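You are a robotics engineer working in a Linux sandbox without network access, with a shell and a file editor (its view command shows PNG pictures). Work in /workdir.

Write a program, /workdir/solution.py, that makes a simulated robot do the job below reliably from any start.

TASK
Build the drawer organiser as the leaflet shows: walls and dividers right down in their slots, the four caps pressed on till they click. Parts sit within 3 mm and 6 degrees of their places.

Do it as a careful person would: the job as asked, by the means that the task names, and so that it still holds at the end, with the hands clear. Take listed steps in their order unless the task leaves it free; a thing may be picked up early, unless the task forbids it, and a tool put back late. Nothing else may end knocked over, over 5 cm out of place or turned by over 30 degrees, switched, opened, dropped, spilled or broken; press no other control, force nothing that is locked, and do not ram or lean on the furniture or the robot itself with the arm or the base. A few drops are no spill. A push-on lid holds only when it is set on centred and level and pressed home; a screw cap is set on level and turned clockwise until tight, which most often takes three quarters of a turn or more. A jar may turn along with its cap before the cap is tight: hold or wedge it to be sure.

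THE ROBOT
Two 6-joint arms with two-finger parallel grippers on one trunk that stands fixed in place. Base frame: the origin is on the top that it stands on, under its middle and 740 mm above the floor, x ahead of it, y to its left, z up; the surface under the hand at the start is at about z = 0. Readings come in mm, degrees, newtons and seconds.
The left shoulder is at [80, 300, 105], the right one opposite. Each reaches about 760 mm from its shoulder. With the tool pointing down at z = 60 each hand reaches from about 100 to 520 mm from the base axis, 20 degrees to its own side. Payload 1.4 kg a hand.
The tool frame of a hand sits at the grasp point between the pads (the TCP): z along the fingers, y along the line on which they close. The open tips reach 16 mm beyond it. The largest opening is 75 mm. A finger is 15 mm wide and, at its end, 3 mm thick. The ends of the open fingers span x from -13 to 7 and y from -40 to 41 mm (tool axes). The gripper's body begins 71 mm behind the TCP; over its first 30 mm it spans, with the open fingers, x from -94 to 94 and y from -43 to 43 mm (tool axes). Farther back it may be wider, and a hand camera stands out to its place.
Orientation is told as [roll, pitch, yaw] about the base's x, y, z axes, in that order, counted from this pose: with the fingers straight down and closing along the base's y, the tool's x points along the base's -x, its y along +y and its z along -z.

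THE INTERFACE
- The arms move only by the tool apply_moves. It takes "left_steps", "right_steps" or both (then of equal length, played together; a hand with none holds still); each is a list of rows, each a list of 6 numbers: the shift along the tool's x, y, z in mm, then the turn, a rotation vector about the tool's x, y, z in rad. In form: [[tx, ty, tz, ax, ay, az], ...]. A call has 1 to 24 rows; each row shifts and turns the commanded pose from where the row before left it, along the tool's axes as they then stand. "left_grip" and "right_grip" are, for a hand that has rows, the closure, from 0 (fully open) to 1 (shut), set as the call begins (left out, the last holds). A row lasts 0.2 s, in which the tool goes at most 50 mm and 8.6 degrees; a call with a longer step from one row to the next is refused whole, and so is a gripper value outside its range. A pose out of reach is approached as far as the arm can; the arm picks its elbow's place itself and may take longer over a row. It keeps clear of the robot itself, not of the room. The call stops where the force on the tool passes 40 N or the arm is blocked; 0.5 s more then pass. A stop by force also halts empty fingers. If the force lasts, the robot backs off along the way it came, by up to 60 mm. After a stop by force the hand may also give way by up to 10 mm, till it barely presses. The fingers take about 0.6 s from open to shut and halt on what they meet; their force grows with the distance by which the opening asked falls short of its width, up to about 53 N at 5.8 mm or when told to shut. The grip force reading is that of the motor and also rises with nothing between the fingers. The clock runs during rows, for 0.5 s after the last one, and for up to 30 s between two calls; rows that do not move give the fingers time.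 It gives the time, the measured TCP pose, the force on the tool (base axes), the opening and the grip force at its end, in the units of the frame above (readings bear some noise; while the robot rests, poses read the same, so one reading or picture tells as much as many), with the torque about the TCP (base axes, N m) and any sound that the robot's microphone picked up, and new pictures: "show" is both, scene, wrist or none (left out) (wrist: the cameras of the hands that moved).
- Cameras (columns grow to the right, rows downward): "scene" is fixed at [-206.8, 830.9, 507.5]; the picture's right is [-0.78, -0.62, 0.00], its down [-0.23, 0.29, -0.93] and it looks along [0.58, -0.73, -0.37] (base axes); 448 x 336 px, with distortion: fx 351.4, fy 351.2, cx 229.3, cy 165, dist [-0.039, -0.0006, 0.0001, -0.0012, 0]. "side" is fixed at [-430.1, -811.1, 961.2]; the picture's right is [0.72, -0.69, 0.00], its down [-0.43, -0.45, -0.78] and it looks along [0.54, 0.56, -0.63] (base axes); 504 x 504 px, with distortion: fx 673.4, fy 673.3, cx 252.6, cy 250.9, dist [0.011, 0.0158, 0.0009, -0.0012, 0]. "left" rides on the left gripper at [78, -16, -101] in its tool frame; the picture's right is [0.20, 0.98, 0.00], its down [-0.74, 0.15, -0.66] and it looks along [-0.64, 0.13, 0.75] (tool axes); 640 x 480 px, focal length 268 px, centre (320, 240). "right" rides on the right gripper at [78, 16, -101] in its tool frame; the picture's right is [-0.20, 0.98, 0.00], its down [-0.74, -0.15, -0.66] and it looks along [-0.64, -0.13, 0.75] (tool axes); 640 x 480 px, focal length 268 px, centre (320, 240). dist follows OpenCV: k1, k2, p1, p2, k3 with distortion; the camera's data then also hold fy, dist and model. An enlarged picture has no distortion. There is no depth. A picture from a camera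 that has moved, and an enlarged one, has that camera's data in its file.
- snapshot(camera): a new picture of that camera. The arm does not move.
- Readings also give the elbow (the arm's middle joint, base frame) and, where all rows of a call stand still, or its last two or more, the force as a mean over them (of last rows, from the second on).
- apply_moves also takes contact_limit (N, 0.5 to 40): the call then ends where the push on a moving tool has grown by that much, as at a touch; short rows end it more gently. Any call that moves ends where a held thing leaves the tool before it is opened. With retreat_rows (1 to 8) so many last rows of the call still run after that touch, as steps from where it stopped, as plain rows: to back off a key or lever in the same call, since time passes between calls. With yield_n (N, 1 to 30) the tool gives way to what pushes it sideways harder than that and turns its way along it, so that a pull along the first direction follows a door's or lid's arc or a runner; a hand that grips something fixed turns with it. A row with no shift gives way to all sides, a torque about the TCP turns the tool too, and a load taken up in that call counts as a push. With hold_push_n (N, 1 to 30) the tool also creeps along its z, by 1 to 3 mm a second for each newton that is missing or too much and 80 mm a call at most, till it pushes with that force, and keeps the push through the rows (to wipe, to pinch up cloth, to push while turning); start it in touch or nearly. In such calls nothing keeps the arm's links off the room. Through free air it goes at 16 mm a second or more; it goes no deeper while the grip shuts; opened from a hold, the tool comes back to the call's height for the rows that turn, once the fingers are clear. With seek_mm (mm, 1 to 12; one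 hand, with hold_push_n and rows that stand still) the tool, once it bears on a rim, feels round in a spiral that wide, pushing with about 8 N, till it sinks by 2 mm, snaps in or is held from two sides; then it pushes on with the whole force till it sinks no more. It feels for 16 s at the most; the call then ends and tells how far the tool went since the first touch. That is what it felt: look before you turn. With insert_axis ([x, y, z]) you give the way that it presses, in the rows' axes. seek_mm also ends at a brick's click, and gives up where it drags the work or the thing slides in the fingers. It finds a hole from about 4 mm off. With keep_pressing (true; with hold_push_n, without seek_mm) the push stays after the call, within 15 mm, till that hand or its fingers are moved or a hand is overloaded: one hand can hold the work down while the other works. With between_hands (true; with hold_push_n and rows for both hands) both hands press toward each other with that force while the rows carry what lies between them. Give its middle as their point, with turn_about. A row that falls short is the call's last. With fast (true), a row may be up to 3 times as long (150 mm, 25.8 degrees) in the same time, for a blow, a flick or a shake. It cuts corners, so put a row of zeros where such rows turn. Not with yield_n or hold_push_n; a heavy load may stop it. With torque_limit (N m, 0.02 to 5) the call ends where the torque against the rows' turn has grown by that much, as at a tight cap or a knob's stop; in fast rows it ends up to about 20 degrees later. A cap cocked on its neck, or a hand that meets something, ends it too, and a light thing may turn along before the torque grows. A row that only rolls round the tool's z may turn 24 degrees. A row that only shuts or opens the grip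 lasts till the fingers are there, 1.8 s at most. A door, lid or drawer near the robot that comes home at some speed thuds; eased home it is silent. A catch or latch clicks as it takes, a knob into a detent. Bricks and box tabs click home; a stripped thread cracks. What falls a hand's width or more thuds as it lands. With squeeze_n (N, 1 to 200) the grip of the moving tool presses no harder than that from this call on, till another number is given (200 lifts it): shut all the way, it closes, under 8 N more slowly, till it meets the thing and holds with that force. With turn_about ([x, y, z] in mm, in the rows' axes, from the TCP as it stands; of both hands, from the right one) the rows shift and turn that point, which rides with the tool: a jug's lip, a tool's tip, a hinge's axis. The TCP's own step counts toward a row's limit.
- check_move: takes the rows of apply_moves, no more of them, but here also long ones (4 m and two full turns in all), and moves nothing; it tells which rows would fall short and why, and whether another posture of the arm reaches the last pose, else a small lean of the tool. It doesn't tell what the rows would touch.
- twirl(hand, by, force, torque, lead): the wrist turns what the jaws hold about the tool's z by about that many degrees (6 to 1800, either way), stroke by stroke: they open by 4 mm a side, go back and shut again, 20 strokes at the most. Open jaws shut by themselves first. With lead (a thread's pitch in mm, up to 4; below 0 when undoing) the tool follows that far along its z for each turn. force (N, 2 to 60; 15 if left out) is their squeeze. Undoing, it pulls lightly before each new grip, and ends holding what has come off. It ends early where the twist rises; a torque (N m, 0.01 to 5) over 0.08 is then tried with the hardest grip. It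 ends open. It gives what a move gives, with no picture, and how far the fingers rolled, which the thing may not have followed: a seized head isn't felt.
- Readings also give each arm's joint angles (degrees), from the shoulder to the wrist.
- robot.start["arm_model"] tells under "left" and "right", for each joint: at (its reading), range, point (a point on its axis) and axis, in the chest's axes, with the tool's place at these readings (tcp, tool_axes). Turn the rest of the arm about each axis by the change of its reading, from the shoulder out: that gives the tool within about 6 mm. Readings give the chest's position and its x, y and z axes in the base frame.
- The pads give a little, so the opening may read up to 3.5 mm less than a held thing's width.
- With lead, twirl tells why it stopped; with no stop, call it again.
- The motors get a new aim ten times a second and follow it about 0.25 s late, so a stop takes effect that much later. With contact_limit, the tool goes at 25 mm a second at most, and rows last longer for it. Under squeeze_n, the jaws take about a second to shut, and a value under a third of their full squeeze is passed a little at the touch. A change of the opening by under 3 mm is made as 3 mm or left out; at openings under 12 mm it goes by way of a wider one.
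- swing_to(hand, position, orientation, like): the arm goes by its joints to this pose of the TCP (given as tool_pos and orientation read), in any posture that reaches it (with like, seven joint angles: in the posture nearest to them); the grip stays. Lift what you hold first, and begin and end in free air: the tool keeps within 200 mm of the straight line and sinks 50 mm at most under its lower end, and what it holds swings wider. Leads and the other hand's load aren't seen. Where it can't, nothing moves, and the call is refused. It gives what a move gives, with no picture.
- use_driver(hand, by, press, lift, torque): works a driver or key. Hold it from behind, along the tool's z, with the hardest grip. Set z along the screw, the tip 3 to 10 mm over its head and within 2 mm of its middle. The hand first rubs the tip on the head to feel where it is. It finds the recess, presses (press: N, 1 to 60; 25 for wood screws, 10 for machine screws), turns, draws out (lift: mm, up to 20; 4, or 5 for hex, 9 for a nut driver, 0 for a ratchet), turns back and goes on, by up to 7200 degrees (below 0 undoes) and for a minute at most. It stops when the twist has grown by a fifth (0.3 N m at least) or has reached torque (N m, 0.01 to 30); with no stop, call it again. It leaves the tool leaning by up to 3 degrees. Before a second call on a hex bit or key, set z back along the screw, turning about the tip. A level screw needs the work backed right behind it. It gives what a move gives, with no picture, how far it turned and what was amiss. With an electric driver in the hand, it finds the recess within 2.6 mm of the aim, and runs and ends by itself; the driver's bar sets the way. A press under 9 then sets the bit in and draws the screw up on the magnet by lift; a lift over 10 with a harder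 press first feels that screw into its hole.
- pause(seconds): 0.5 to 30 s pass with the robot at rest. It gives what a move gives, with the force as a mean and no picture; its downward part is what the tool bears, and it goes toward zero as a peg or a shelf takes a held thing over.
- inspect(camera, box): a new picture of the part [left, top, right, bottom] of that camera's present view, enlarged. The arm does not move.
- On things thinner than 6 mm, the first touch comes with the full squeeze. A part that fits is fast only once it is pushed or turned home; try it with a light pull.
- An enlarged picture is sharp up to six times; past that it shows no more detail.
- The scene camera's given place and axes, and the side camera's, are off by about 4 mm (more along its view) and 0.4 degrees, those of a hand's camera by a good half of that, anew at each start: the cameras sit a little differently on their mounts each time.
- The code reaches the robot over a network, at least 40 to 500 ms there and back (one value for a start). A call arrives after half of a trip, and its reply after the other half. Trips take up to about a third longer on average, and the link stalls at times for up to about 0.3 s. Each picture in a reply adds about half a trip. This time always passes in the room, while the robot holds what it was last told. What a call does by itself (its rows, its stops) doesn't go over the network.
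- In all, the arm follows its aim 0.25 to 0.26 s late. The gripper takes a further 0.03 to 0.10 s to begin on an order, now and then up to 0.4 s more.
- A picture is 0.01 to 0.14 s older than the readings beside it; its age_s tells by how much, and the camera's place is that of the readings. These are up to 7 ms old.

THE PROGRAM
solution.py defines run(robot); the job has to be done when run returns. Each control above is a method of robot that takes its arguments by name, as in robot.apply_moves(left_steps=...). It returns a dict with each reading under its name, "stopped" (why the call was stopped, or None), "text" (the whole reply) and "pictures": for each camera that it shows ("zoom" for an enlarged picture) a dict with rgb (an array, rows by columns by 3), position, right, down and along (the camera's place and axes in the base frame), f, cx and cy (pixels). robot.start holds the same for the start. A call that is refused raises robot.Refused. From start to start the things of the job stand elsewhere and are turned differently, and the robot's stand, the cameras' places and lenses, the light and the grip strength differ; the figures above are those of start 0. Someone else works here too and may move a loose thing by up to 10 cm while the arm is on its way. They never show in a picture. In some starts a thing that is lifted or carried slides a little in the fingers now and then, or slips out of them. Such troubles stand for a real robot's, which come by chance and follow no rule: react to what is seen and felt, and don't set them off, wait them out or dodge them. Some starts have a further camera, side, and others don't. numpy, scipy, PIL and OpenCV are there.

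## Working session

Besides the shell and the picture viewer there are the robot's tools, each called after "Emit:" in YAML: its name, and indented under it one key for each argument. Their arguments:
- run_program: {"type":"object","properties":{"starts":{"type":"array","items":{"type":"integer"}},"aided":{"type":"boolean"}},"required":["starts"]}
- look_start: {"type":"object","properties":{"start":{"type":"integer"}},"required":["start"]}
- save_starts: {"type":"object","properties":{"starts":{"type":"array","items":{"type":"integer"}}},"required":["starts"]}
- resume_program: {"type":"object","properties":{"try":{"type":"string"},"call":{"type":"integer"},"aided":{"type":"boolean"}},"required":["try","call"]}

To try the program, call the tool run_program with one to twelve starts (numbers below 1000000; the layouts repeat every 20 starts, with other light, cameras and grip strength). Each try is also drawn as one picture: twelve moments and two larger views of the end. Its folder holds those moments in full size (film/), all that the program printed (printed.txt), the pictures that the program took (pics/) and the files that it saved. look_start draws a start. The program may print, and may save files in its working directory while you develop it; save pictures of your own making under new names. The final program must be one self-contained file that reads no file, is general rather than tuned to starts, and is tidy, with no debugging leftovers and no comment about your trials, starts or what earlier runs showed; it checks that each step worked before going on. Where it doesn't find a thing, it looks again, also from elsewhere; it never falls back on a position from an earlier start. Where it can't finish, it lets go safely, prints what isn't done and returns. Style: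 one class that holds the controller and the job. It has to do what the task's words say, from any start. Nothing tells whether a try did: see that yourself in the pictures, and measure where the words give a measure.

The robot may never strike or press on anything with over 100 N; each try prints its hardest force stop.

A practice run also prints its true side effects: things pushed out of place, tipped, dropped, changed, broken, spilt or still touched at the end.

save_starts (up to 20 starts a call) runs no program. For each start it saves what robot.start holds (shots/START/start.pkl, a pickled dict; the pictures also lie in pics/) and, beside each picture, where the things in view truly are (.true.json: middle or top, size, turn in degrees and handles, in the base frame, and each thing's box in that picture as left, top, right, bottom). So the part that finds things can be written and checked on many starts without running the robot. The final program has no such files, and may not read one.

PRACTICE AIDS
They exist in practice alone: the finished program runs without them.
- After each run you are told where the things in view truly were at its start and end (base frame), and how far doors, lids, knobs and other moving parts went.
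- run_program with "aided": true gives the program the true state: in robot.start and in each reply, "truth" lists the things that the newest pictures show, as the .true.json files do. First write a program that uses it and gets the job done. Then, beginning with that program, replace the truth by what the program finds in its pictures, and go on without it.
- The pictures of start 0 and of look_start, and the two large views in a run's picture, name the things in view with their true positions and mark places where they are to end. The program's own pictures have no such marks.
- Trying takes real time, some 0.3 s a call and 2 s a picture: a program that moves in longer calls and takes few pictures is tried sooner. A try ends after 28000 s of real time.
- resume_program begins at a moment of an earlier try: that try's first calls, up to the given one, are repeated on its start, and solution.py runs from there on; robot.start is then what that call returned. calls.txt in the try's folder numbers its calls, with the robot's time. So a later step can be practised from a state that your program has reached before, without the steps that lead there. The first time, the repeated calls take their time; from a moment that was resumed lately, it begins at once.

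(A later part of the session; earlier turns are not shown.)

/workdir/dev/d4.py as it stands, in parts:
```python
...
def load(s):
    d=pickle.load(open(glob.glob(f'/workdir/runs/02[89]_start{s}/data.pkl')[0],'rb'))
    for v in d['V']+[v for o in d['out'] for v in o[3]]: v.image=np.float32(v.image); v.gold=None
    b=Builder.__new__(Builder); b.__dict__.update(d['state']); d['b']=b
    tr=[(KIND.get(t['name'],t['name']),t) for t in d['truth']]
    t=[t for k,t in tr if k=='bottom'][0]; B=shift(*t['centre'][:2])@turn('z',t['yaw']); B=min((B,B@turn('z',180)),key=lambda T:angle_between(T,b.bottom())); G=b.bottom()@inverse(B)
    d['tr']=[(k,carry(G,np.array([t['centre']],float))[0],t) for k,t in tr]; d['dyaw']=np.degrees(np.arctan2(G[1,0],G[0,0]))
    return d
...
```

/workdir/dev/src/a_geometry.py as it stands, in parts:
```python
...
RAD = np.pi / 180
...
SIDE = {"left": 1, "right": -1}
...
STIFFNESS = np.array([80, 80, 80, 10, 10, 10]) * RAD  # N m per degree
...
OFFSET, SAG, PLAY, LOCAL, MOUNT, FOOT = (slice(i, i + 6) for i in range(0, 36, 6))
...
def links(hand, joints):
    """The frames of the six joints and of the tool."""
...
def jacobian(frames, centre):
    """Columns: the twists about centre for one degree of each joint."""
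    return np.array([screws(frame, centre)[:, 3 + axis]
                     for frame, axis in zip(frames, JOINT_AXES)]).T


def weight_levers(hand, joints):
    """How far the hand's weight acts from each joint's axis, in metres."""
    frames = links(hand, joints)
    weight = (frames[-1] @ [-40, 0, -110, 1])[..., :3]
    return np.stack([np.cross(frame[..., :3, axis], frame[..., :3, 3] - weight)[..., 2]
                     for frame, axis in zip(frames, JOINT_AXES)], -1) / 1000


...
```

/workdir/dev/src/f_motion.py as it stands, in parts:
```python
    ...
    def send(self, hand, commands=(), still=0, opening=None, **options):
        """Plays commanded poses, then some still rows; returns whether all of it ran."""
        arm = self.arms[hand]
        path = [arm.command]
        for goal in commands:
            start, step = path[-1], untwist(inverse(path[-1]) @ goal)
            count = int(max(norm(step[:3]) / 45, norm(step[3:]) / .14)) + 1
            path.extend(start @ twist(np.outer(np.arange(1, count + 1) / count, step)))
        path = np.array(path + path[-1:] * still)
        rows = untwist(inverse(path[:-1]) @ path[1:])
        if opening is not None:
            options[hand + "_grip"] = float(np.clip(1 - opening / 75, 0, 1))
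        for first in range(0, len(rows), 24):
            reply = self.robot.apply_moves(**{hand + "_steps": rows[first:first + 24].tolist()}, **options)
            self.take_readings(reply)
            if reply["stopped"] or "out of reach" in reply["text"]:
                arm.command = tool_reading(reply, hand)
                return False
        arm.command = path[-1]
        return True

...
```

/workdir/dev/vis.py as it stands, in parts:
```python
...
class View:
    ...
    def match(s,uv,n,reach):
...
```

```bash
cd /workdir/runs/041_start220; awk '$1>=437 && $1<=492' log.txt | cut -c1-260 | sed 's/apply_moves //' | grep -v "snapshot\|inspect" | head -50; awk '$1>=438 && $1<=486' lag.txt
```

```text
437 left rows 7 pos [297.1, 236.7, 84.6] F [-1.0, -0.7, -1.6] M [-0.02, -0.07, 0.02] w 5.5 J [-7.9, -9.3, 0.0, 127.7, 59.4, 71.0, 85.4] left joints allow a turn about the tool's z of: [220.0, -30.0]
438 left rows 24 pos [345.7, 148.2, 194.4] F [-3.4, 1.4, -3.8] M [-0.04, -0.07, 0.08] w 5.5 J [26.4, 2.4, 0.0, 86.5, 69.3, 87.4, 2.2] left joints allow a turn about the tool's z of: [120.0, -120.0]
439 left rows 24 pos [316.7, -172.8, 147.5] F [-0.7, 2.2, -0.6] M [-0.07, -0.03, 0.02] w 5.5 J [71.6, 51.5, 0.0, 32.4, 81.7, 109.1, -105.6] left joints allow a turn about the tool's z of: [10.0, -10.0]
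440 left rows 1 pos [316.7, -172.8, 147.6] F [-0.3, 2.5, -1.3] M [-0.03, -0.01, 0.01] w 5.5 J [71.6, 51.5, 0.0, 32.4, 81.7, 109.1, -105.6] left joints allow a turn about the tool's z of: [10.0, -10.0]
443 right rows 23 pos [303.3, -271.5, 130.6] F [0.2, 0.5, 0.1] M [0.02, 0.04, -0.02] w 0.0 J [-15.7, -10.4, 0.0, 117.6, 70.3, 42.6, -80.9] right joints allow a turn about the tool's z of: [220.0, -30.0]
448 right rows 23 pos [188.8, -480.9, 214.5] F [0.3, 0.6, -0.1] M [0.01, -0.03, 0.01] w 0.0 J [-54.6, -24.6, 0.0, 105.0, 70.0, 90.0, -0.2] right joints allow a turn about the tool's z of: [130.0, -130.0]
449 left rows 4 pos [320.6, -182.9, 142.0] F [-0.7, 1.1, -2.9] M [-0.21, -0.11, 0.02] w 5.5 J [70.6, 53.1, 0.0, 29.9, 80.7, 105.6, -106.8] left joints allow a turn about the tool's z of: [10.0, 0.0]
450 right rows 21 pos [300.1, -248.1, 123.7] F [0.5, 0.0, -0.5] M [-0.01, 0.0, 0.0] w 0.0 J [-16.2, 8.0, 0.0, 110.2, 79.3, 34.6, -52.3] right joints allow a turn about the tool's z of: [180.0, -60.0]
455 left rows 5 pos [318.4, -156.4, 128.6] F [1.6, -4.6, 2.4] M [0.02, -0.09, 0.0] w 5.5 J [68.6, 37.3, 0.0, 60.7, 62.7, 101.6, -107.7] left joints allow a turn about the tool's z of: [10.0, -60.0]
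456 left rows 1 pos [317.8, -156.1, 128.4] F [0.5, -2.0, 0.7] M [0.01, -0.04, -0.02] w 5.5 J [68.6, 36.8, 0.0, 61.9, 61.7, 101.4, -107.6] left joints allow a turn about the tool's z of: [10.0, -60.0]
457 left rows 1 pos [316.4, -157.8, 127.0] F [-1.2, 3.3, -0.1] M [0.03, -0.1, -0.01] w 5.5 J [68.9, 36.6, 0.0, 62.5, 61.0, 101.6, -107.6] left joints allow a turn about the tool's z of: [10.0, -70.0]
458 left rows 1 pos [317.6, -158.1, 128.5] F [1.2, -1.5, 0.9] M [0.02, -0.04, 0.0] w 5.5 J [68.7, 36.7, 0.0, 61.9, 61.2, 101.2, -107.5] left joints allow a turn about the tool's z of: [10.0, -60.0]
459 left rows 1 pos [316.3, -158.8, 128.2] F [1.5, -3.8, 1.5] M [0.07, -0.01, -0.04] w 5.5 J [68.8, 36.8, 0.0, 62.0, 61.2, 101.2, -107.4] left joints allow a turn about the tool's z of: [10.0, -60.0]
460 left rows 1 pos [317.3, -158.4, 128.1] F [-0.3, 0.8, 0.3] M [0.03, -0.06, -0.01] w 5.5 J [68.7, 36.8, 0.0, 61.9, 61.1, 101.2, -107.5] left joints allow a turn about the tool's z of: [10.0, -60.0]
461 left rows 16 pos [318.4, -160.7, 123.5] F [-0.6, 2.2, 1.6] M [0.0, 0.16, -0.03] w 5.5 J [70.0, 48.2, 0.0, 42.3, 77.5, 105.6, -106.9] left joints allow a turn about the tool's z of: [10.0, -20.0]
462 left rows 7 pos [314.3, -156.1, 125.2] F [2.7, -6.6, 1.0] M [0.07, 0.0, 0.0] w 5.5 J [69.1, 37.5, 0.0, 61.0, 63.0, 101.7, -107.2] left joints allow a turn about the tool's z of: [10.0, -60.0]
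463 left rows 1 pos [314.1, -156.8, 125.5] F [2.6, -8.5, 1.6] M [0.09, 0.01, -0.02] w 5.5 J [69.0, 36.6, 0.0, 62.5, 61.4, 101.3, -107.3] left joints allow a turn about the tool's z of: [10.0, -60.0]
464 left rows 1 pos [315.9, -157.3, 127.5] F [0.5, 0.8, -1.3] M [0.01, -0.03, 0.02] w 5.5 J [68.9, 36.7, 0.0, 62.1, 61.4, 101.3, -107.3] left joints allow a turn about the tool's z of: [10.0, -60.0]
465 left rows 1 pos [316.7, -160.3, 129.6] F [-1.2, 2.4, -1.2] M [-0.02, -0.06, -0.01] w 5.5 J [68.9, 37.1, 0.0, 61.2, 61.5, 101.3, -107.3] left joints allow a turn about the tool's z of: [10.0, -60.0]
466 left rows 1 pos [316.7, -160.0, 127.8] F [0.0, -0.1, 1.8] M [0.0, -0.09, 0.0] w 5.5 J [68.9, 37.1, 0.0, 61.5, 61.3, 101.4, -107.3] left joints allow a turn about the tool's z of: [10.0, -60.0]
467 left rows 1 pos [314.6, -161.1, 127.2] F [-2.9, 5.8, -1.1] M [-0.04, -0.14, -0.05] w 5.5 J [69.2, 37.1, 0.0, 61.8, 61.0, 101.3, -107.2] left joints allow a turn about the tool's z of: [10.0, -60.0]
468 left rows 16 pos [315.5, -161.1, 124.0] F [2.5, -5.4, 4.2] M [0.05, 0.17, 0.04] w 5.5 J [70.4, 48.4, 0.0, 41.8, 78.0, 105.8, -106.7] left joints allow a turn about the tool's z of: [10.0, -20.0]
469 left rows 1 pos [313.2, -149.5, 120.9] F [2.6, -8.0, 1.0] M [0.08, 0.05, 0.11] w 5.5 J [70.1, 48.4, 0.0, 41.9, 80.9, 105.7, -106.7] left joints allow a turn about the tool's z of: [10.0, -10.0]
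470 left rows 3 pos [314.1, -156.7, 135.2] F [1.4, -3.0, -0.7] M [-0.25, -0.1, -0.02] w 5.5 J [70.3, 49.2, 0.0, 37.4, 82.4, 105.6, -106.7] left joints allow a turn about the tool's z of: [10.0, 0.0]
471 right rows 22 pos [187.6, -480.6, 213.8] F [0.4, 0.1, 0.5] M [0.03, -0.01, 0.0] w 0.0 J [-55.0, -24.3, 0.0, 104.8, 70.5, 89.6, -0.2] right joints allow a turn about the tool's z of: [130.0, -130.0]
472 left rows 7 pos [324.4, -183.4, 140.2] F [-0.9, 2.4, -1.7] M [-0.4, -0.17, 0.04] w 5.5 J [70.1, 53.8, 0.0, 29.2, 80.6, 105.3, -106.9] left joints allow a turn about the tool's z of: [10.0, 0.0]
473 right rows 16 pos [321.3, -260.1, 131.6] F [-0.7, -0.2, -0.3] M [0.02, 0.04, -0.05] w 0.0 J [-11.5, -27.1, 0.0, 133.9, 35.2, 56.1, -2.5] right joints allow a turn about the tool's z of: [80.0, -120.0]
478 left rows 5 pos [310.5, -145.3, 129.3] F [0.0, -3.4, 0.6] M [0.02, -0.08, 0.04] w 5.5 J [68.9, 37.1, 0.0, 59.8, 67.0, 101.2, -107.3] left joints allow a turn about the tool's z of: [10.0, -60.0]
479 left rows 1 pos [309.2, -143.6, 121.0] F [-1.5, 3.4, -2.0] M [0.0, -0.03, -0.02] w 5.5 J [69.0, 37.0, 0.0, 61.6, 66.1, 101.3, -107.3] left joints allow a turn about the tool's z of: [10.0, -60.0]
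480 left rows 1 pos [309.4, -143.5, 122.4] F [1.1, -5.9, 1.3] M [0.09, -0.07, 0.06] w 5.5 J [68.8, 36.8, 0.0, 61.6, 66.0, 100.9, -107.4] left joints allow a turn about the tool's z of: [10.0, -60.0]
481 left rows 1 pos [309.7, -143.5, 122.4] F [0.4, -0.6, -0.9] M [0.0, 0.02, 0.02] w 5.5 J [68.9, 36.9, 0.0, 61.6, 66.0, 101.1, -107.4] left joints allow a turn about the tool's z of: [10.0, -60.0]
482 left rows 1 pos [309.5, -143.6, 120.7] F [1.7, -2.7, 0.7] M [-0.01, 0.01, -0.01] w 5.5 J [68.9, 36.8, 0.0, 62.1, 65.5, 101.1, -107.3] left joints allow a turn about the tool's z of: [10.0, -60.0]
483 left rows 1 pos [310.9, -146.0, 125.4] F [-0.4, -0.1, 0.1] M [0.01, 0.01, -0.01] w 5.5 J [68.9, 36.9, 0.0, 61.2, 65.6, 101.3, -107.4] left joints allow a turn about the tool's z of: [10.0, -60.0]
484 left rows 16 pos [307.9, -147.4, 114.7] F [0.2, 3.1, 0.6] M [-0.04, 0.27, -0.03] w 5.5 J [70.3, 48.4, 0.0, 42.7, 81.6, 104.7, -106.8] left joints allow a turn about the tool's z of: [10.0, -20.0]
485 left rows 9 pos [311.3, -144.9, 123.6] F [-0.4, -2.0, -0.2] M [0.01, -0.04, 0.01] w 5.5 J [68.8, 37.7, 0.0, 59.8, 67.1, 101.2, -107.6] left joints allow a turn about the tool's z of: [10.0, -60.0]
486 left rows 1 pos [310.7, -144.5, 125.3] F [0.7, -2.4, 0.6] M [0.05, -0.02, -0.02] w 5.5 J [68.8, 36.7, 0.0, 61.4, 65.8, 101.1, -107.6] left joints allow a turn about the tool's z of: [10.0, -60.0]
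487 left rows 1 pos [311.6, -143.8, 124.1] F [1.6, -4.9, 1.0] M [0.09, 0.01, 0.03] w 5.5 J [68.6, 36.7, 0.0, 61.6, 65.7, 100.9, -107.3] left joints allow a turn about the tool's z of: [10.0, -60.0]
488 left rows 1 pos [312.2, -146.3, 123.9] F [-1.4, 3.7, -1.5] M [-0.02, -0.03, -0.01] w 5.5 J [68.7, 37.3, 0.0, 60.6, 65.9, 101.0, -107.3] left joints allow a turn about the tool's z of: [10.0, -60.0]
489 left rows 1 pos [311.5, -143.8, 119.0] F [1.2, -4.6, -1.0] M [0.02, -0.01, 0.03] w 5.5 J [68.7, 37.3, 0.0, 61.6, 65.7, 100.9, -107.5] left joints allow a turn about the tool's z of: [10.0, -60.0]
490 left rows 1 pos [311.7, -147.9, 125.8] F [-0.5, 1.7, -1.7] M [-0.01, 0.01, 0.01] w 5.5 J [68.8, 37.1, 0.0, 60.7, 65.5, 101.0, -107.5] left joints allow a turn about the tool's z of: [10.0, -60.0]
491 left rows 16 pos [309.5, -147.6, 114.5] F [-2.0, 8.6, -1.3] M [-0.02, 0.26, -0.06] w 5.5 J [70.2, 49.0, 0.0, 41.7, 82.1, 104.8, -107.0] left joints allow a turn about the tool's z of: [10.0, -10.0]
492 left rows 1 pos [306.0, -138.7, 113.0] F [-2.7, 7.7, -4.2] M [-0.32, -0.18, 0.06] w 5.5 J [70.2, 48.0, 0.0, 43.6, 83.1, 104.5, -106.8] left joints allow a turn about the tool's z of: [10.0, 0.0]
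440 left -71.63 51.57 32.29 81.71 19.15 -105.58 -0.09 0.35 -1.0 1.28 0.43 -0.51
443 right -15.68 -10.34 117.64 70.34 47.47 80.99 0.13 0.14 -0.12 0.33 0.06 0.56
448 right -54.49 -24.61 104.98 70.03 -0.05 0.08 -0.51 -0.39 0.02 -0.03 0.05 -0.08
449 left -70.57 53.28 29.67 80.8 15.54 -106.85 0.17 0.44 -0.6 3.26 -0.22 -0.19
450 right -16.28 7.99 110.21 79.36 55.4 52.33 0.02 0.21 0.22 0.35 0.4 0.79
455 left -68.65 37.36 60.69 62.71 11.59 -107.66 0.11 -0.6 1.2 -3.93 -0.5 -0.01
456 left -68.65 36.75 61.82 61.76 11.41 -107.53 0.02 -0.4 0.92 -3.89 -0.62 0.14
457 left -68.9 36.67 62.41 61.02 11.55 -107.58 0.19 0.38 0.34 -3.15 -0.89 0.28
458 left -68.68 36.66 62.07 61.08 11.19 -107.48 -0.0 0.66 -0.22 -3.2 -0.68 0.29
459 left -68.85 36.68 62.12 61.03 11.21 -107.41 0.12 0.92 -0.38 -3.17 -0.6 0.27
460 left -68.71 36.85 61.79 61.3 11.13 -107.4 -0.03 0.9 -0.22 -3.43 -0.45 0.23
461 left -70.0 48.2 42.3 77.49 15.61 -106.93 -0.34 2.25 -1.13 -1.95 -0.18 0.25
462 left -69.09 37.46 61.07 62.92 11.66 -107.24 0.18 -0.55 0.64 -4.13 -0.48 -0.1
463 left -69.04 36.6 62.63 61.3 11.32 -107.26 0.26 -0.1 -0.22 -3.32 -0.45 -0.09
464 left -68.87 36.67 62.17 61.37 11.34 -107.32 0.17 0.48 -0.63 -3.39 -0.44 -0.02
465 left -68.91 37.07 61.23 61.44 11.32 -107.32 0.11 0.48 -0.08 -3.47 -0.41 0.05
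466 left -68.91 37.17 61.41 61.34 11.39 -107.27 0.04 0.4 0.46 -3.38 -0.45 0.07
467 left -69.14 37.07 61.69 61.09 11.27 -107.23 0.18 0.41 0.54 -3.12 -0.36 0.07
468 left -70.39 48.28 42.06 77.9 15.82 -106.61 -0.29 2.37 -1.26 -2.11 -0.36 0.13
469 left -70.17 48.28 42.11 80.89 15.76 -106.67 -0.21 -0.01 -0.05 -2.99 0.06 0.05
470 left -70.3 49.12 37.63 82.3 15.59 -106.71 0.15 0.81 -1.03 2.7 0.17 0.02
471 right -54.96 -24.3 104.79 70.52 0.32 0.22 -0.04 -0.7 0.21 -0.52 -0.32 -0.22
472 left -70.13 53.78 29.15 80.58 15.25 -106.92 -0.05 0.35 -0.66 3.78 -0.03 -0.01
473 right -11.55 -27.13 133.95 35.18 34.02 2.56 0.38 0.13 -0.03 -0.25 -0.01 -0.11
478 left -68.91 37.04 59.89 66.97 11.18 -107.34 0.16 -0.31 1.84 -7.74 -0.32 -0.15
479 left -69.0 37.04 61.6 66.05 11.27 -107.36 0.26 -0.41 1.0 -7.81 -0.52 -0.11
480 left -68.86 36.85 61.54 66.08 10.89 -107.38 0.14 -0.33 1.06 -7.85 -0.32 -0.05
481 left -68.9 36.86 61.59 65.99 11.12 -107.3 0.13 -0.25 1.02 -7.76 0.06 -0.07
482 left -68.92 36.71 62.24 65.39 11.09 -107.3 0.11 -0.02 0.36 -7.16 0.07 -0.07
483 left -68.94 36.89 61.14 65.65 11.35 -107.3 0.1 0.14 0.56 -7.42 -0.18 -0.08
484 left -70.34 48.44 42.66 81.62 14.68 -106.81 -0.22 2.1 -1.78 -5.64 0.54 0.27
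485 left -68.81 37.68 59.95 67.01 11.22 -107.55 0.13 -0.75 1.57 -7.92 -0.35 -0.06
486 left -68.82 36.62 61.5 65.74 11.11 -107.62 0.2 -0.29 0.88 -7.48 -0.4 0.09
```

```bash
cd /workdir/runs/041_start220; ls film; python3 - <<'EOF'
import cv2,numpy as np,glob
a=[cv2.imread(f) for f in ('o0474_plate.jpg','o0475_plate.jpg','o0497_plate.jpg')]
fs=sorted(glob.glob('film/*.png'))[6:9]
b=[cv2.copyMakeBorder(cv2.imread(f),0,80,0,0,0) for f in fs]; print(fs)
cv2.imwrite('/workdir/dev/m.png',np.vstack([np.hstack(a),np.hstack(b)]))
EOF
sed -n '455p;485p;530p;650p' calls.txt
```

```text
00_0s.png
01_43s.png
02_99s.png
03_171s.png
04_261s.png
05_370s.png
06_524s.png
07_720s.png
08_951s.png
09_1173s.png
10_1371s.png
11_1583s.png
['film/06_524s.png', 'film/07_720s.png', 'film/08_951s.png']
455 959.8 s apply_moves
485 1003.0 s apply_moves
530 1068.7 s apply_moves
650 1245.4 s apply_moves
```

View /workdir/dev/m.png

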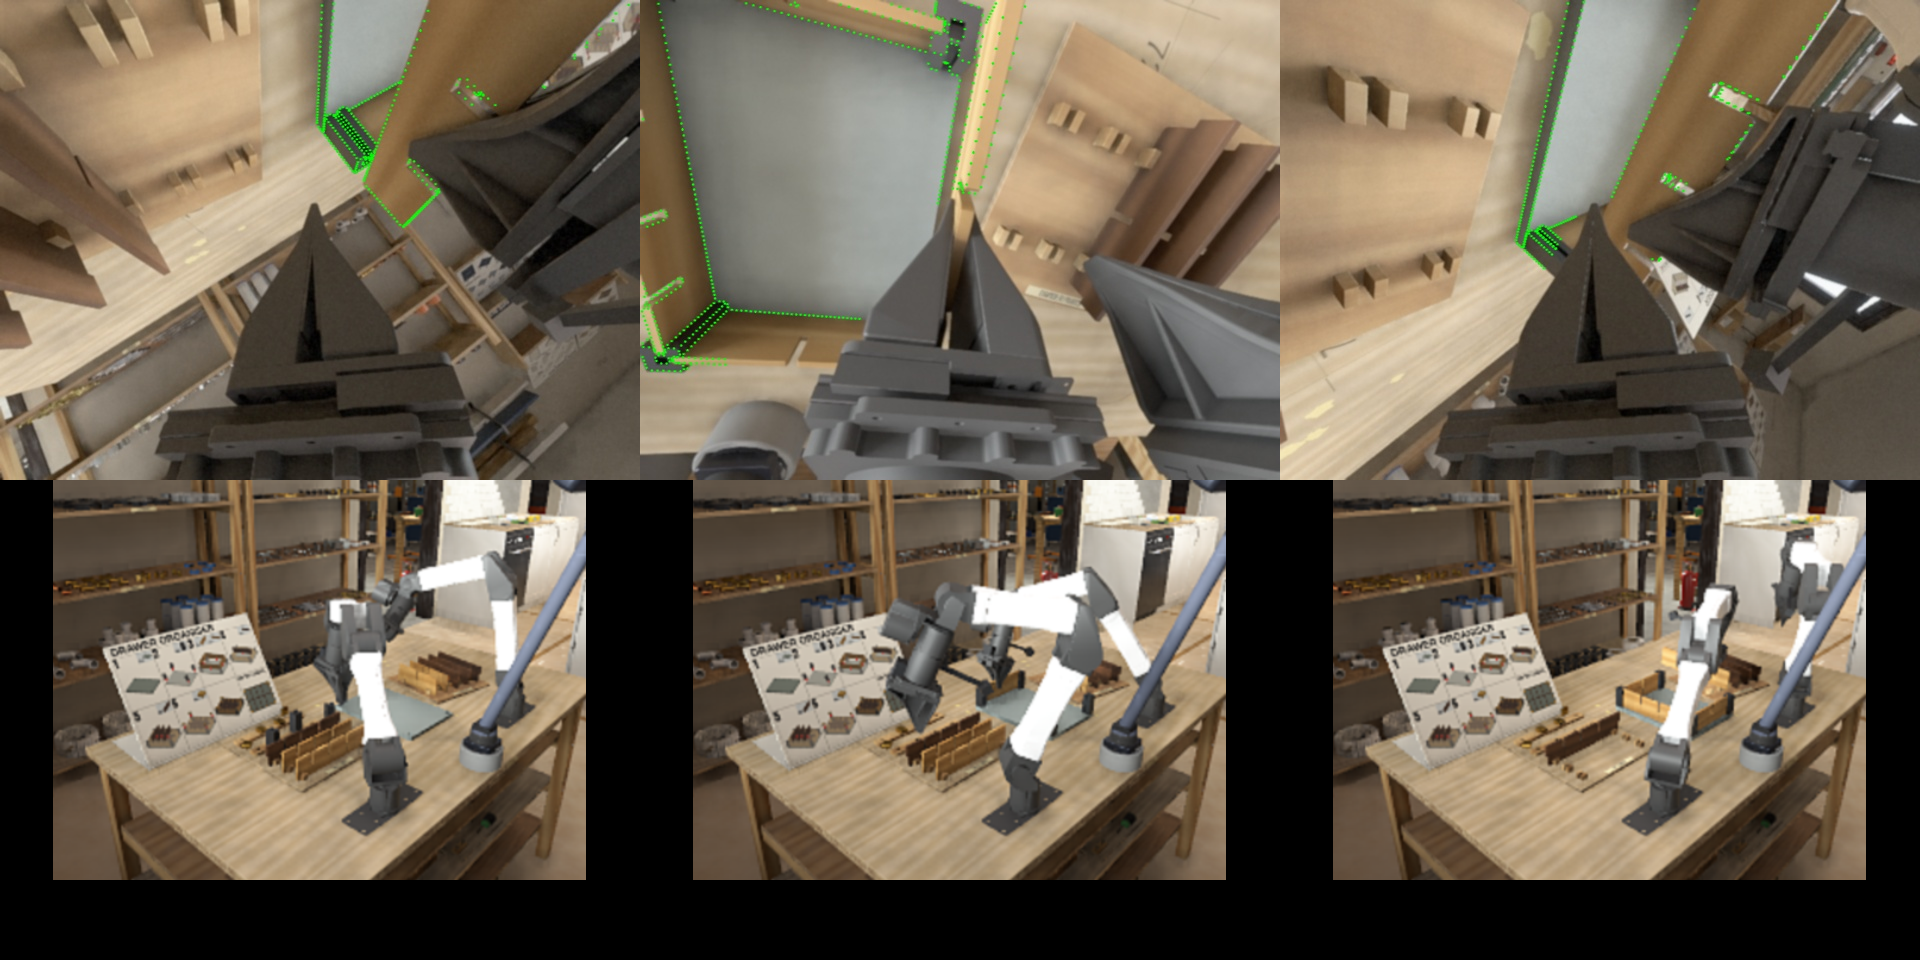

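```bash
cd /workdir/dev; cat dbg.py | head -30; cat > t.py <<'EOF'
from dbg import *
import glob
np.set_printoptions(precision=1,suppress=True,linewidth=200)
for d in sorted(glob.glob('../runs/03[78]_*')+glob.glob('../runs/041_*')):
    try: L=[l.split() for l in open(d+'/lag.txt')]; D,n=pickle.load(open(d+'/ck_end.pkl','rb'))
    except Exception as e: continue
    for hi,h in enumerate(SIDE):
        A=np.array([[l[0]]+l[2:] for l in L if l[1]==h],float); st=D['state'][36*hi:36*hi+36]
        J,G=A[:,1:7],A[:,7:]
        err=st[OFFSET]+st[SAG]*weight_levers(h,J)
        i=np.argsort(-(J[:,3]+G[:,3]))[:3]
        k=J[:,3].argmax()
        print(d[8:],h[0],'maxJ4 %.1f true %.1f'%(J[k,3],J[k,3]+err[k,3]),'| asked',(J+G)[i,3],'got',J[i,3],'true',(J+err)[i,3])
EOF
python3 t.py
```

```text
import glob,pickle,os,time
HERE=os.path.dirname(os.path.abspath('/workdir/dev/dbg.py'))
SRC='/tmp/all_src%d.py'%(os.getpid()%2 if 0 else os.getpid()); open(SRC,'w').write(''.join(open(f).read() for f in sorted(glob.glob('/workdir/dev/src/*.py'))))
exec(compile(open(SRC).read(),SRC,'exec')); import atexit; atexit.register(os.remove,SRC)
np.set_printoptions(precision=2,suppress=True,linewidth=190); cv2.setNumThreads(1)
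def canvas(v,k=1,g=.7): return cv2.resize(np.uint8(255*np.clip(v.image[...,::-1]/255.,0,1)**g),None,fx=k,fy=k,interpolation=cv2.INTER_CUBIC)
def draw(v,pieces,k=1,img=None,col=(0,255,0),r=6):
    if img is None: img=canvas(v,k)
    for i,(sh,T) in enumerate(pieces):
        ix=visible_edges(v,sh,T,pieces[:i]+pieces[i+1:])
        for u in project(v,carry(T,sh.points[ix]))[0]: cv2.circle(img,tuple(np.int32(((u+.5)*k-.5)*8)),r,col,-1,cv2.LINE_AA,3)
    return img
def grid(ims,cols,out='/workdir/dev/m.png',size=None):
    if size: ims=[cv2.resize(i,size,interpolation=cv2.INTER_AREA) for i in ims]
    ims=list(ims)
    while len(ims)%cols: ims.append(ims[0]*0)
    cv2.imwrite(out,np.vstack([np.hstack(ims[i:i+cols]) for i in range(0,len(ims),cols)]))
def survey(s): return pickle.load(open(glob.glob(f'/workdir/runs/00[78]_start{s}/log.pkl')[0],'rb'))
def plane(v,T,x0,x1,y0,y1,k):
    X,Y=np.meshgrid(np.arange(x0,x1,1/k),np.arange(y1,y0,-1/k)); u=project(v,carry(T,np.dstack([X,Y,0*X])))[0]
    return cv2.remap(canvas(v),np.float32(u),None,cv2.INTER_CUBIC)
037_start160 l maxJ4 81.6 true 87.6 | asked [83.8 83.8 83.5] got [81.1 80.7 81.6] true [87.1 86.7 87.6]
037_start160 r maxJ4 80.4 true 84.6 | asked [80. 80. 80.] got [79.5 80.2 80.4] true [83.7 84.4 84.6]
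037_start161 l maxJ4 81.7 true 82.8 | asked [82.6 80.9 80.2] got [81.7 81.1 79.4] true [82.8 82.2 80.4]
037_start161 r maxJ4 80.0 true 79.2 | asked [80. 80. 80.] got [80.  79.9 79.8] true [79.2 79.2 79. ]
037_start163 l maxJ4 80.4 true 81.0 | asked [80. 80. 80.] got [80.  80.4 80.3] true [80.6 81.  80.8]
037_start163 r maxJ4 83.8 true 84.6 | asked [83.8 81.  80.4] got [83.8 80.2 79.8] true [84.6 80.9 80.6]
037_start168 l maxJ4 80.1 true 79.1 | asked [80. 80. 80.] got [79.9 79.8 80.1] true [78.9 78.8 79.1]
037_start168 r maxJ4 84.1 true 83.1 | asked [83.7 82.7 80.4] got [84.1 83.  80.2] true [83.1 82.  79.2]
037_start169 l maxJ4 80.3 true 83.6 | asked [80.4 80.  80. ] got [80.2 79.7 80.3] true [83.3 83.  83.6]
037_start169 r maxJ4 83.1 true 81.7 | asked [83.3 81.1 80.1] got [83.1 80.9 79.9] true [81.7 79.5 78.6]
037_start170 l maxJ4 86.9 true 85.4 | asked [87.2 87.  86.1] got [86.9 86.5 85.4] true [85.4 85.  83.9]
037_start170 r maxJ4 85.5 true 87.2 | asked [85.8 83.6 82.2] got [85.5 83.9 81.7] true [87.2 85.6 83.4]
037_start171 l maxJ4 80.2 true 83.5 | asked [80. 80. 80.] got [79.7 80.2 79.9] true [83.  83.5 83.2]
037_start171 r maxJ4 80.0 true 80.5 | asked [80. 80. 80.] got [79.6 79.7 80. ] true [80.1 80.2 80.5]
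037_start172 l maxJ4 81.2 true 84.3 | asked [81.4 80.5 80.3] got [81.2 80.5 80.4] true [84.3 83.5 83.7]
037_start172 r maxJ4 83.9 true 86.4 | asked [83.5 83.3 81.7] got [83.4 83.9 81.2] true [85.8 86.4 83.4]
037_start176 l maxJ4 83.2 true 79.5 | asked [83.2 80.9 80.8] got [83.2 81.1 80.4] true [79.5 77.4 76.7]
037_start176 r maxJ4 81.8 true 80.9 | asked [81.8 81.7 80. ] got [81.8 80.9 80.1] true [80.9 80.  79.2]
037_start179 l maxJ4 90.2 true 90.7 | asked [87.6 80.  80. ] got [90.2 80.  80.2] true [90.7 80.7 80.9]
037_start179 r maxJ4 79.9 true 78.6 | asked [80.6 80.  80. ] got [79.8 79.7 79.4] true [78.5 78.4 78.2]
038_start180 l maxJ4 82.9 true 88.7 | asked [85.  85.  83.5] got [82.7 82.9 75.9] true [88.5 88.7 81.8]
038_start180 r maxJ4 80.2 true 84.5 | asked [80.3 80.  80. ] got [80.1 79.6 80. ] true [84.4 83.9 84.3]
038_start181 l maxJ4 82.0 true 83.1 | asked [82.2 81.9 81.7] got [81.8 81.5 82. ] true [82.8 82.6 83.1]
038_start181 r maxJ4 84.2 true 83.6 | asked [84.3 84.2 82.9] got [83.8 84.2 80.7] true [83.2 83.6 80. ]
038_start182 l maxJ4 83.1 true 83.7 | asked [83.6 81.4 81.4] got [83.1 81.  81.2] true [83.7 81.4 81.6]
038_start182 r maxJ4 82.3 true 82.5 | asked [82.5 80.6 80.1] got [82.3 80.9 79.7] true [82.5 81.  79.7]
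038_start183 l maxJ4 84.7 true 85.3 | asked [84.5 83.7 82.2] got [84.7 82.7 82.8] true [85.3 83.3 83.4]
038_start183 r maxJ4 84.4 true 85.3 | asked [84.4 81.2 80.5] got [84.4 80.7 81.5] true [85.3 81.6 82.3]
038_start184 l maxJ4 79.9 true 80.3 | asked [80. 80. 80.] got [79.9 79.5 79.9] true [80.3 79.9 80.3]
038_start184 r maxJ4 81.2 true 84.6 | asked [81.3 80.  80. ] got [81.2 80.3 79.7] true [84.6 83.8 83.2]
038_start185 l maxJ4 87.1 true 87.4 | asked [88.  85.3 84.8] got [87.1 86.  84.8] true [87.4 86.4 85.2]
038_start185 r maxJ4 83.2 true 82.1 | asked [83.3 83.3 81.8] got [83.2 82.9 82.7] true [82.1 81.8 81.5]
038_start186 l maxJ4 82.4 true 80.5 | asked [82.9 80.  80. ] got [82.4 79.9 80.8] true [80.5 78.  78.9]
038_start186 r maxJ4 84.7 true 84.0 | asked [84.6 84.6 83.1] got [84.7 84.7 82.9] true [84.  84.  82.4]
038_start187 l maxJ4 87.2 true 88.3 | asked [88.  85.  82.1] got [87.2 82.8 82. ] true [88.3 84.  83.1]
038_start187 r maxJ4 81.3 true 84.5 | asked [82. 80. 80.] got [81.3 73.3 79.2] true [84.5 76.5 82.4]
038_start195 l maxJ4 83.9 true 79.5 | asked [84.5 83.4 82.3] got [83.9 83.9 81.8] true [79.5 79.5 77.4]
038_start195 r maxJ4 80.5 true 77.0 | asked [80. 80. 80.] got [79.9 80.5 80. ] true [76.4 77.  76.5]
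038_start197 l maxJ4 81.8 true 82.4 | asked [81.9 81.3 80.6] got [81.8 80.9 79.2] true [82.4 81.4 79.8]
038_start197 r maxJ4 82.5 true 84.3 | asked [83.2 81.  80.9] got [82.5 80.6 79.9] true [84.3 82.5 81.8]
041_start220 l maxJ4 84.1 true 89.6 | asked [85.  84.9 84.8] got [82.3 81.2 75.5] true [87.9 86.8 81.1]
041_start220 r maxJ4 81.0 true 85.1 | asked [81.6 81.6 80. ] got [80.6 81.  79.9] true [84.8 85.1 84.2]
041_start221 l maxJ4 80.4 true 81.6 | asked [80.9 80.5 80.5] got [80.4 80.  80.2] true [81.6 81.1 81.3]
041_start221 r maxJ4 79.9 true 79.4 | asked [80. 80. 80.] got [79.9 79.7 79.8] true [79.4 79.1 79.2]
041_start222 l maxJ4 80.6 true 80.9 | asked [81.  81.  80.7] got [80.6 80.2 80.1] true [80.9 80.5 80.4]
041_start222 r maxJ4 81.9 true 81.8 | asked [81.5 80.  80. ] got [81.9 80.  80.1] true [81.8 80.  80.1]
041_start223 l maxJ4 82.7 true 83.4 | asked [82.8 82.3 82.3] got [82.2 81.4 82.7] true [83.  82.1 83.4]
041_start223 r maxJ4 80.2 true 81.0 | asked [81. 80. 80.] got [80.  80.2 80. ] true [80.8 81.  80.9]
041_start224 l maxJ4 80.4 true 80.7 | asked [80. 80. 80.] got [80.1 79.7 80.4] true [80.4 80.  80.7]
041_start224 r maxJ4 80.8 true 84.3 | asked [86.  81.2 80. ] got [78.7 80.8 80. ] true [82.3 84.2 83.6]
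041_start225 l maxJ4 80.8 true 81.0 | asked [80.7 80.7 80.6] got [80.7 80.  80.6] true [80.9 80.2 80.8]
041_start225 r maxJ4 80.6 true 79.5 | asked [81. 80. 80.] got [80.6 79.7 79.7] true [79.5 78.6 78.6]
041_start226 l maxJ4 80.3 true 78.4 | asked [80. 80. 80.] got [79.7 80.3 80.3] true [77.8 78.4 78.4]
041_start226 r maxJ4 83.5 true 83.0 | asked [83.5 83.3 80. ] got [82.8 83.5 79.8] true [82.3 83.  79.4]
041_start227 l maxJ4 86.0 true 87.0 | asked [87.  80.8 80.5] got [86.  80.7 79.9] true [87.  81.7 80.9]
041_start227 r maxJ4 81.8 true 84.9 | asked [85.1 82.7 81.2] got [79.2 81.8 74.8] true [82.3 84.9 77.9]
041_start228 l maxJ4 80.1 true 79.1 | asked [80. 80. 80.] got [80.1 79.8 80. ] true [79.1 78.9 79. ]
041_start228 r maxJ4 83.9 true 82.8 | asked [84.  83.3 80.3] got [83.9 82.6 80.2] true [82.8 81.5 79.1]
041_start229 l maxJ4 80.9 true 84.2 | asked [81. 81. 80.] got [80.3 80.7 79.8] true [83.6 84.  83.1]
041_start229 r maxJ4 80.5 true 79.3 | asked [81.  80.6 80. ] got [80.5 80.2 80.1] true [79.3 78.9 79. ]
```

```bash
cd /workdir/dev; cat > lagf.py <<'EOF'
from dbg import *
import glob,re,sys
def load(d):
    W={}
    for l in open(d+'/log.txt'):
        m=re.match(r'(\d+) apply_moves (\w+) rows (\d+) pos \[.*?\] F \[(.*?)\] M \[(.*?)\]',l)
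        if m: W[int(m[1]),m[2]]=np.array((m[4]+','+m[5]).split(','),float),int(m[3])
    out=[]
    for l in open(d+'/lag.txt'):
        l=l.split(); k=(int(l[0]),l[1])
        if k not in W: continue
        v=np.array(l[2:],float); fr=links(l[1],v[:6]); Jm=jacobian(fr,fr[-1][:3,3])/RAD
        tau=Jm[:3].T@W[k][0][:3]/1000+Jm[3:].T@W[k][0][3:]
        out.append(np.r_[k[0],SIDE[l[1]],W[k][1],v,-tau/STIFFNESS,W[k][0]])
    return np.array(out)
if __name__=='__main__':
    np.set_printoptions(precision=2,suppress=True,linewidth=200)
    for d in sorted(glob.glob('../runs/041_*')):
        A=load(d); B,F=A[:,9:15],A[:,15:21]; E=B-F
        print(d[8:],'med|E|',np.median(abs(E),0),'99%',np.percentile(abs(E),99,0),'slope',np.array([np.polyfit(B[:,k],F[:,k],1)[0] for k in range(6)]))
    A=load('../runs/041_start220')
    for r in A[(A[:,0]>=437)&(A[:,0]<=486)&(A[:,1]>0)]: print(int(r[0]),r[3:9].round(1),r[9:15].round(1),r[15:21].round(1))
EOF
python3 lagf.py
```

```text
041_start220 med|E| [0.19 0.38 0.46 2.27 0.47 0.36] 99% [ 0.97  2.01  3.24 15.24  2.04  2.29] slope [ 0.22  0.18  0.06 -0.18  0.01  0.01]
041_start221 med|E| [0.16 0.28 0.3  1.3  0.43 0.22] 99% [0.69 1.29 1.87 9.81 1.44 1.64] slope [ 0.15  0.82  0.63 -0.1   0.71  0.42]
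041_start222 med|E| [0.15 0.25 0.3  1.12 0.43 0.24] 99% [0.75 1.15 1.64 7.96 1.82 1.37] slope [0.11 0.82 0.74 0.13 0.68 0.35]
041_start223 med|E| [0.15 0.31 0.35 1.29 0.39 0.23] 99% [ 0.93  1.22  1.67 10.09  1.53  1.59] slope [ 0.06  0.6   0.51 -0.11  0.63  0.32]
041_start224 med|E| [0.17 0.31 0.33 1.3  0.43 0.23] 99% [ 0.72  1.39  1.77 11.37  1.54  1.26] slope [ 0.02  0.71  0.67 -0.55  0.66  0.36]
041_start225 med|E| [0.17 0.3  0.36 1.52 0.45 0.28] 99% [ 0.81  1.62  2.2  10.77  1.72  1.87] slope [ 0.09  0.73  0.49 -0.11  0.27  0.26]
041_start226 med|E| [0.16 0.26 0.31 1.1  0.43 0.25] 99% [0.76 1.07 1.58 9.95 1.92 1.43] slope [ 0.1   0.74  0.66 -0.41  0.53  0.34]
041_start227 med|E| [0.17 0.3  0.33 1.37 0.45 0.27] 99% [ 0.92  1.42  1.91 11.25  2.6   2.07] slope [ 0.09  0.75  0.62 -0.23  0.72  0.28]
041_start228 med|E| [0.16 0.28 0.29 1.29 0.42 0.23] 99% [0.68 1.26 1.77 9.76 2.28 1.43] slope [0.15 0.72 0.62 0.02 0.79 0.43]
041_start229 med|E| [0.15 0.3  0.3  1.13 0.41 0.24] 99% [0.68 1.21 1.64 9.47 1.53 1.62] slope [ 0.08  0.82  0.78 -0.62  0.6   0.26]
437 [  8.   -9.2 127.7  59.5 -19.   85.3] [-0.1 -0.4 -0.6  0.8  0.  -0. ] [ 0.1 -0.2 -0.5 -1.  -0.2  0.3]
440 [ -71.6   51.6   32.3   81.7   19.2 -105.6] [-0.1  0.4 -1.   1.3  0.4 -0.5] [-0.4 -0.4 -0.5 -3.2 -0.1 -0.8]
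449 [ -70.6   53.3   29.7   80.8   15.5 -106.8] [ 0.2  0.4 -0.6  3.3 -0.2 -0.2] [ 0.  -0.9 -0.6 -1.4  1.2 -0.8]
455 [ -68.6   37.4   60.7   62.7   11.6 -107.7] [ 0.1 -0.6  1.2 -3.9 -0.5 -0. ] [ 0.3  0.8  1.2  7.2 -0.6  1.4]
456 [ -68.6   36.8   61.8   61.8   11.4 -107.5] [ 0.  -0.4  0.9 -3.9 -0.6  0.1] [0.2 0.2 0.5 2.9 0.1 0.7]
457 [ -68.9   36.7   62.4   61.    11.6 -107.6] [ 0.2  0.4  0.3 -3.2 -0.9  0.3] [-0.2  0.  -0.5 -4.2 -1.1 -0.6]
458 [ -68.7   36.7   62.1   61.1   11.2 -107.5] [-0.   0.7 -0.2 -3.2 -0.7  0.3] [-0.1  0.3  0.5  2.7 -0.8  0.5]
459 [ -68.8   36.7   62.1   61.    11.2 -107.4] [ 0.1  0.9 -0.4 -3.2 -0.6  0.3] [ 0.2  0.4  0.9  5.4 -0.1  1.4]
460 [ -68.7   36.8   61.8   61.3   11.1 -107.4] [-0.   0.9 -0.2 -3.4 -0.4  0.2] [-0.   0.1 -0.  -0.9 -0.6  0. ]
461 [ -70.    48.2   42.3   77.5   15.6 -106.9] [-0.3  2.2 -1.1 -2.  -0.2  0.2] [-0.2  0.6  0.1 -2.6 -0.3 -0.4]
462 [ -69.1   37.5   61.1   62.9   11.7 -107.2] [ 0.2 -0.6  0.6 -4.1 -0.5 -0.1] [0.3 0.2 1.2 8.8 0.3 1.8]
463 [ -69.    36.6   62.6   61.3   11.3 -107.3] [ 0.3 -0.1 -0.2 -3.3 -0.4 -0.1] [ 0.7  0.4  1.5 11.   1.1  2.5]
464 [ -68.9   36.7   62.2   61.4   11.3 -107.3] [ 0.2  0.5 -0.6 -3.4 -0.4 -0. ] [-0.3 -0.5 -0.4 -1.3 -0.4 -0.3]
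465 [ -68.9   37.1   61.2   61.4   11.3 -107.3] [ 0.1  0.5 -0.1 -3.5 -0.4  0. ] [-0.  -0.4 -0.6 -3.6  0.1 -0.6]
466 [ -68.9   37.2   61.4   61.3   11.4 -107.3] [ 0.   0.4  0.5 -3.4 -0.4  0.1] [ 0.   0.7  0.5  1.2 -1.1  0.3]
467 [ -69.1   37.1   61.7   61.1   11.3 -107.2] [ 0.2  0.4  0.5 -3.1 -0.4  0.1] [-0.1 -0.2 -1.1 -7.9 -0.5 -1.1]
468 [ -70.4   48.3   42.1   77.9   15.8 -106.6] [-0.3  2.4 -1.3 -2.1 -0.4  0.1] [ 0.1  1.3  1.5  8.1 -1.1  1.3]
469 [ -70.2   48.3   42.1   80.9   15.8 -106.7] [-0.2 -0.  -0.  -3.   0.1  0. ] [ 0.5  0.2  1.1 10.2  0.4  1.6]
470 [ -70.3   49.1   37.6   82.3   15.6 -106.7] [ 0.2  0.8 -1.   2.7  0.2  0. ] [ 0.1 -0.1  0.4  5.4  0.3  0.5]
472 [ -70.1   53.8   29.2   80.6   15.2 -106.9] [-0.   0.4 -0.7  3.8 -0.  -0. ] [-0.2 -0.3 -0.3 -1.3  0.3 -1.5]
478 [ -68.9   37.    59.9   67.    11.2 -107.3] [ 0.2 -0.3  1.8 -7.7 -0.3 -0.2] [0.6 0.2 0.6 4.3 0.7 0.8]
479 [ -69.    37.    61.6   66.    11.3 -107.4] [ 0.3 -0.4  1.  -7.8 -0.5 -0.1] [-0.1 -0.6 -1.  -5.4  0.4 -0.8]
480 [ -68.9   36.8   61.5   66.1   10.9 -107.4] [ 0.1 -0.3  1.1 -7.8 -0.3 -0. ] [0.7 0.3 1.1 7.6 0.5 1.4]
481 [ -68.9   36.9   61.6   66.    11.1 -107.3] [ 0.1 -0.2  1.  -7.8  0.1 -0.1] [-0.  -0.3 -0.1  0.5  0.4 -0. ]
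482 [ -68.9   36.7   62.2   65.4   11.1 -107.3] [ 0.1 -0.   0.4 -7.2  0.1 -0.1] [-0.1  0.2  0.6  4.2 -0.4  0.8]
483 [ -68.9   36.9   61.1   65.6   11.4 -107.3] [ 0.1  0.1  0.6 -7.4 -0.2 -0.1] [ 0.2  0.   0.  -0.1  0.4  0.1]
484 [ -70.3   48.4   42.7   81.6   14.7 -106.8] [-0.2  2.1 -1.8 -5.6  0.5  0.3] [-0.6  0.2 -0.3 -3.8  0.  -0.7]
485 [ -68.8   37.7   60.    67.    11.2 -107.6] [ 0.1 -0.8  1.6 -7.9 -0.4 -0.1] [ 0.5 -0.1  0.2  2.1  1.   0.5]
486 [ -68.8   36.6   61.5   65.7   11.1 -107.6] [ 0.2 -0.3  0.9 -7.5 -0.4  0.1] [0.2 0.1 0.5 3.1 0.1 0.8]
```

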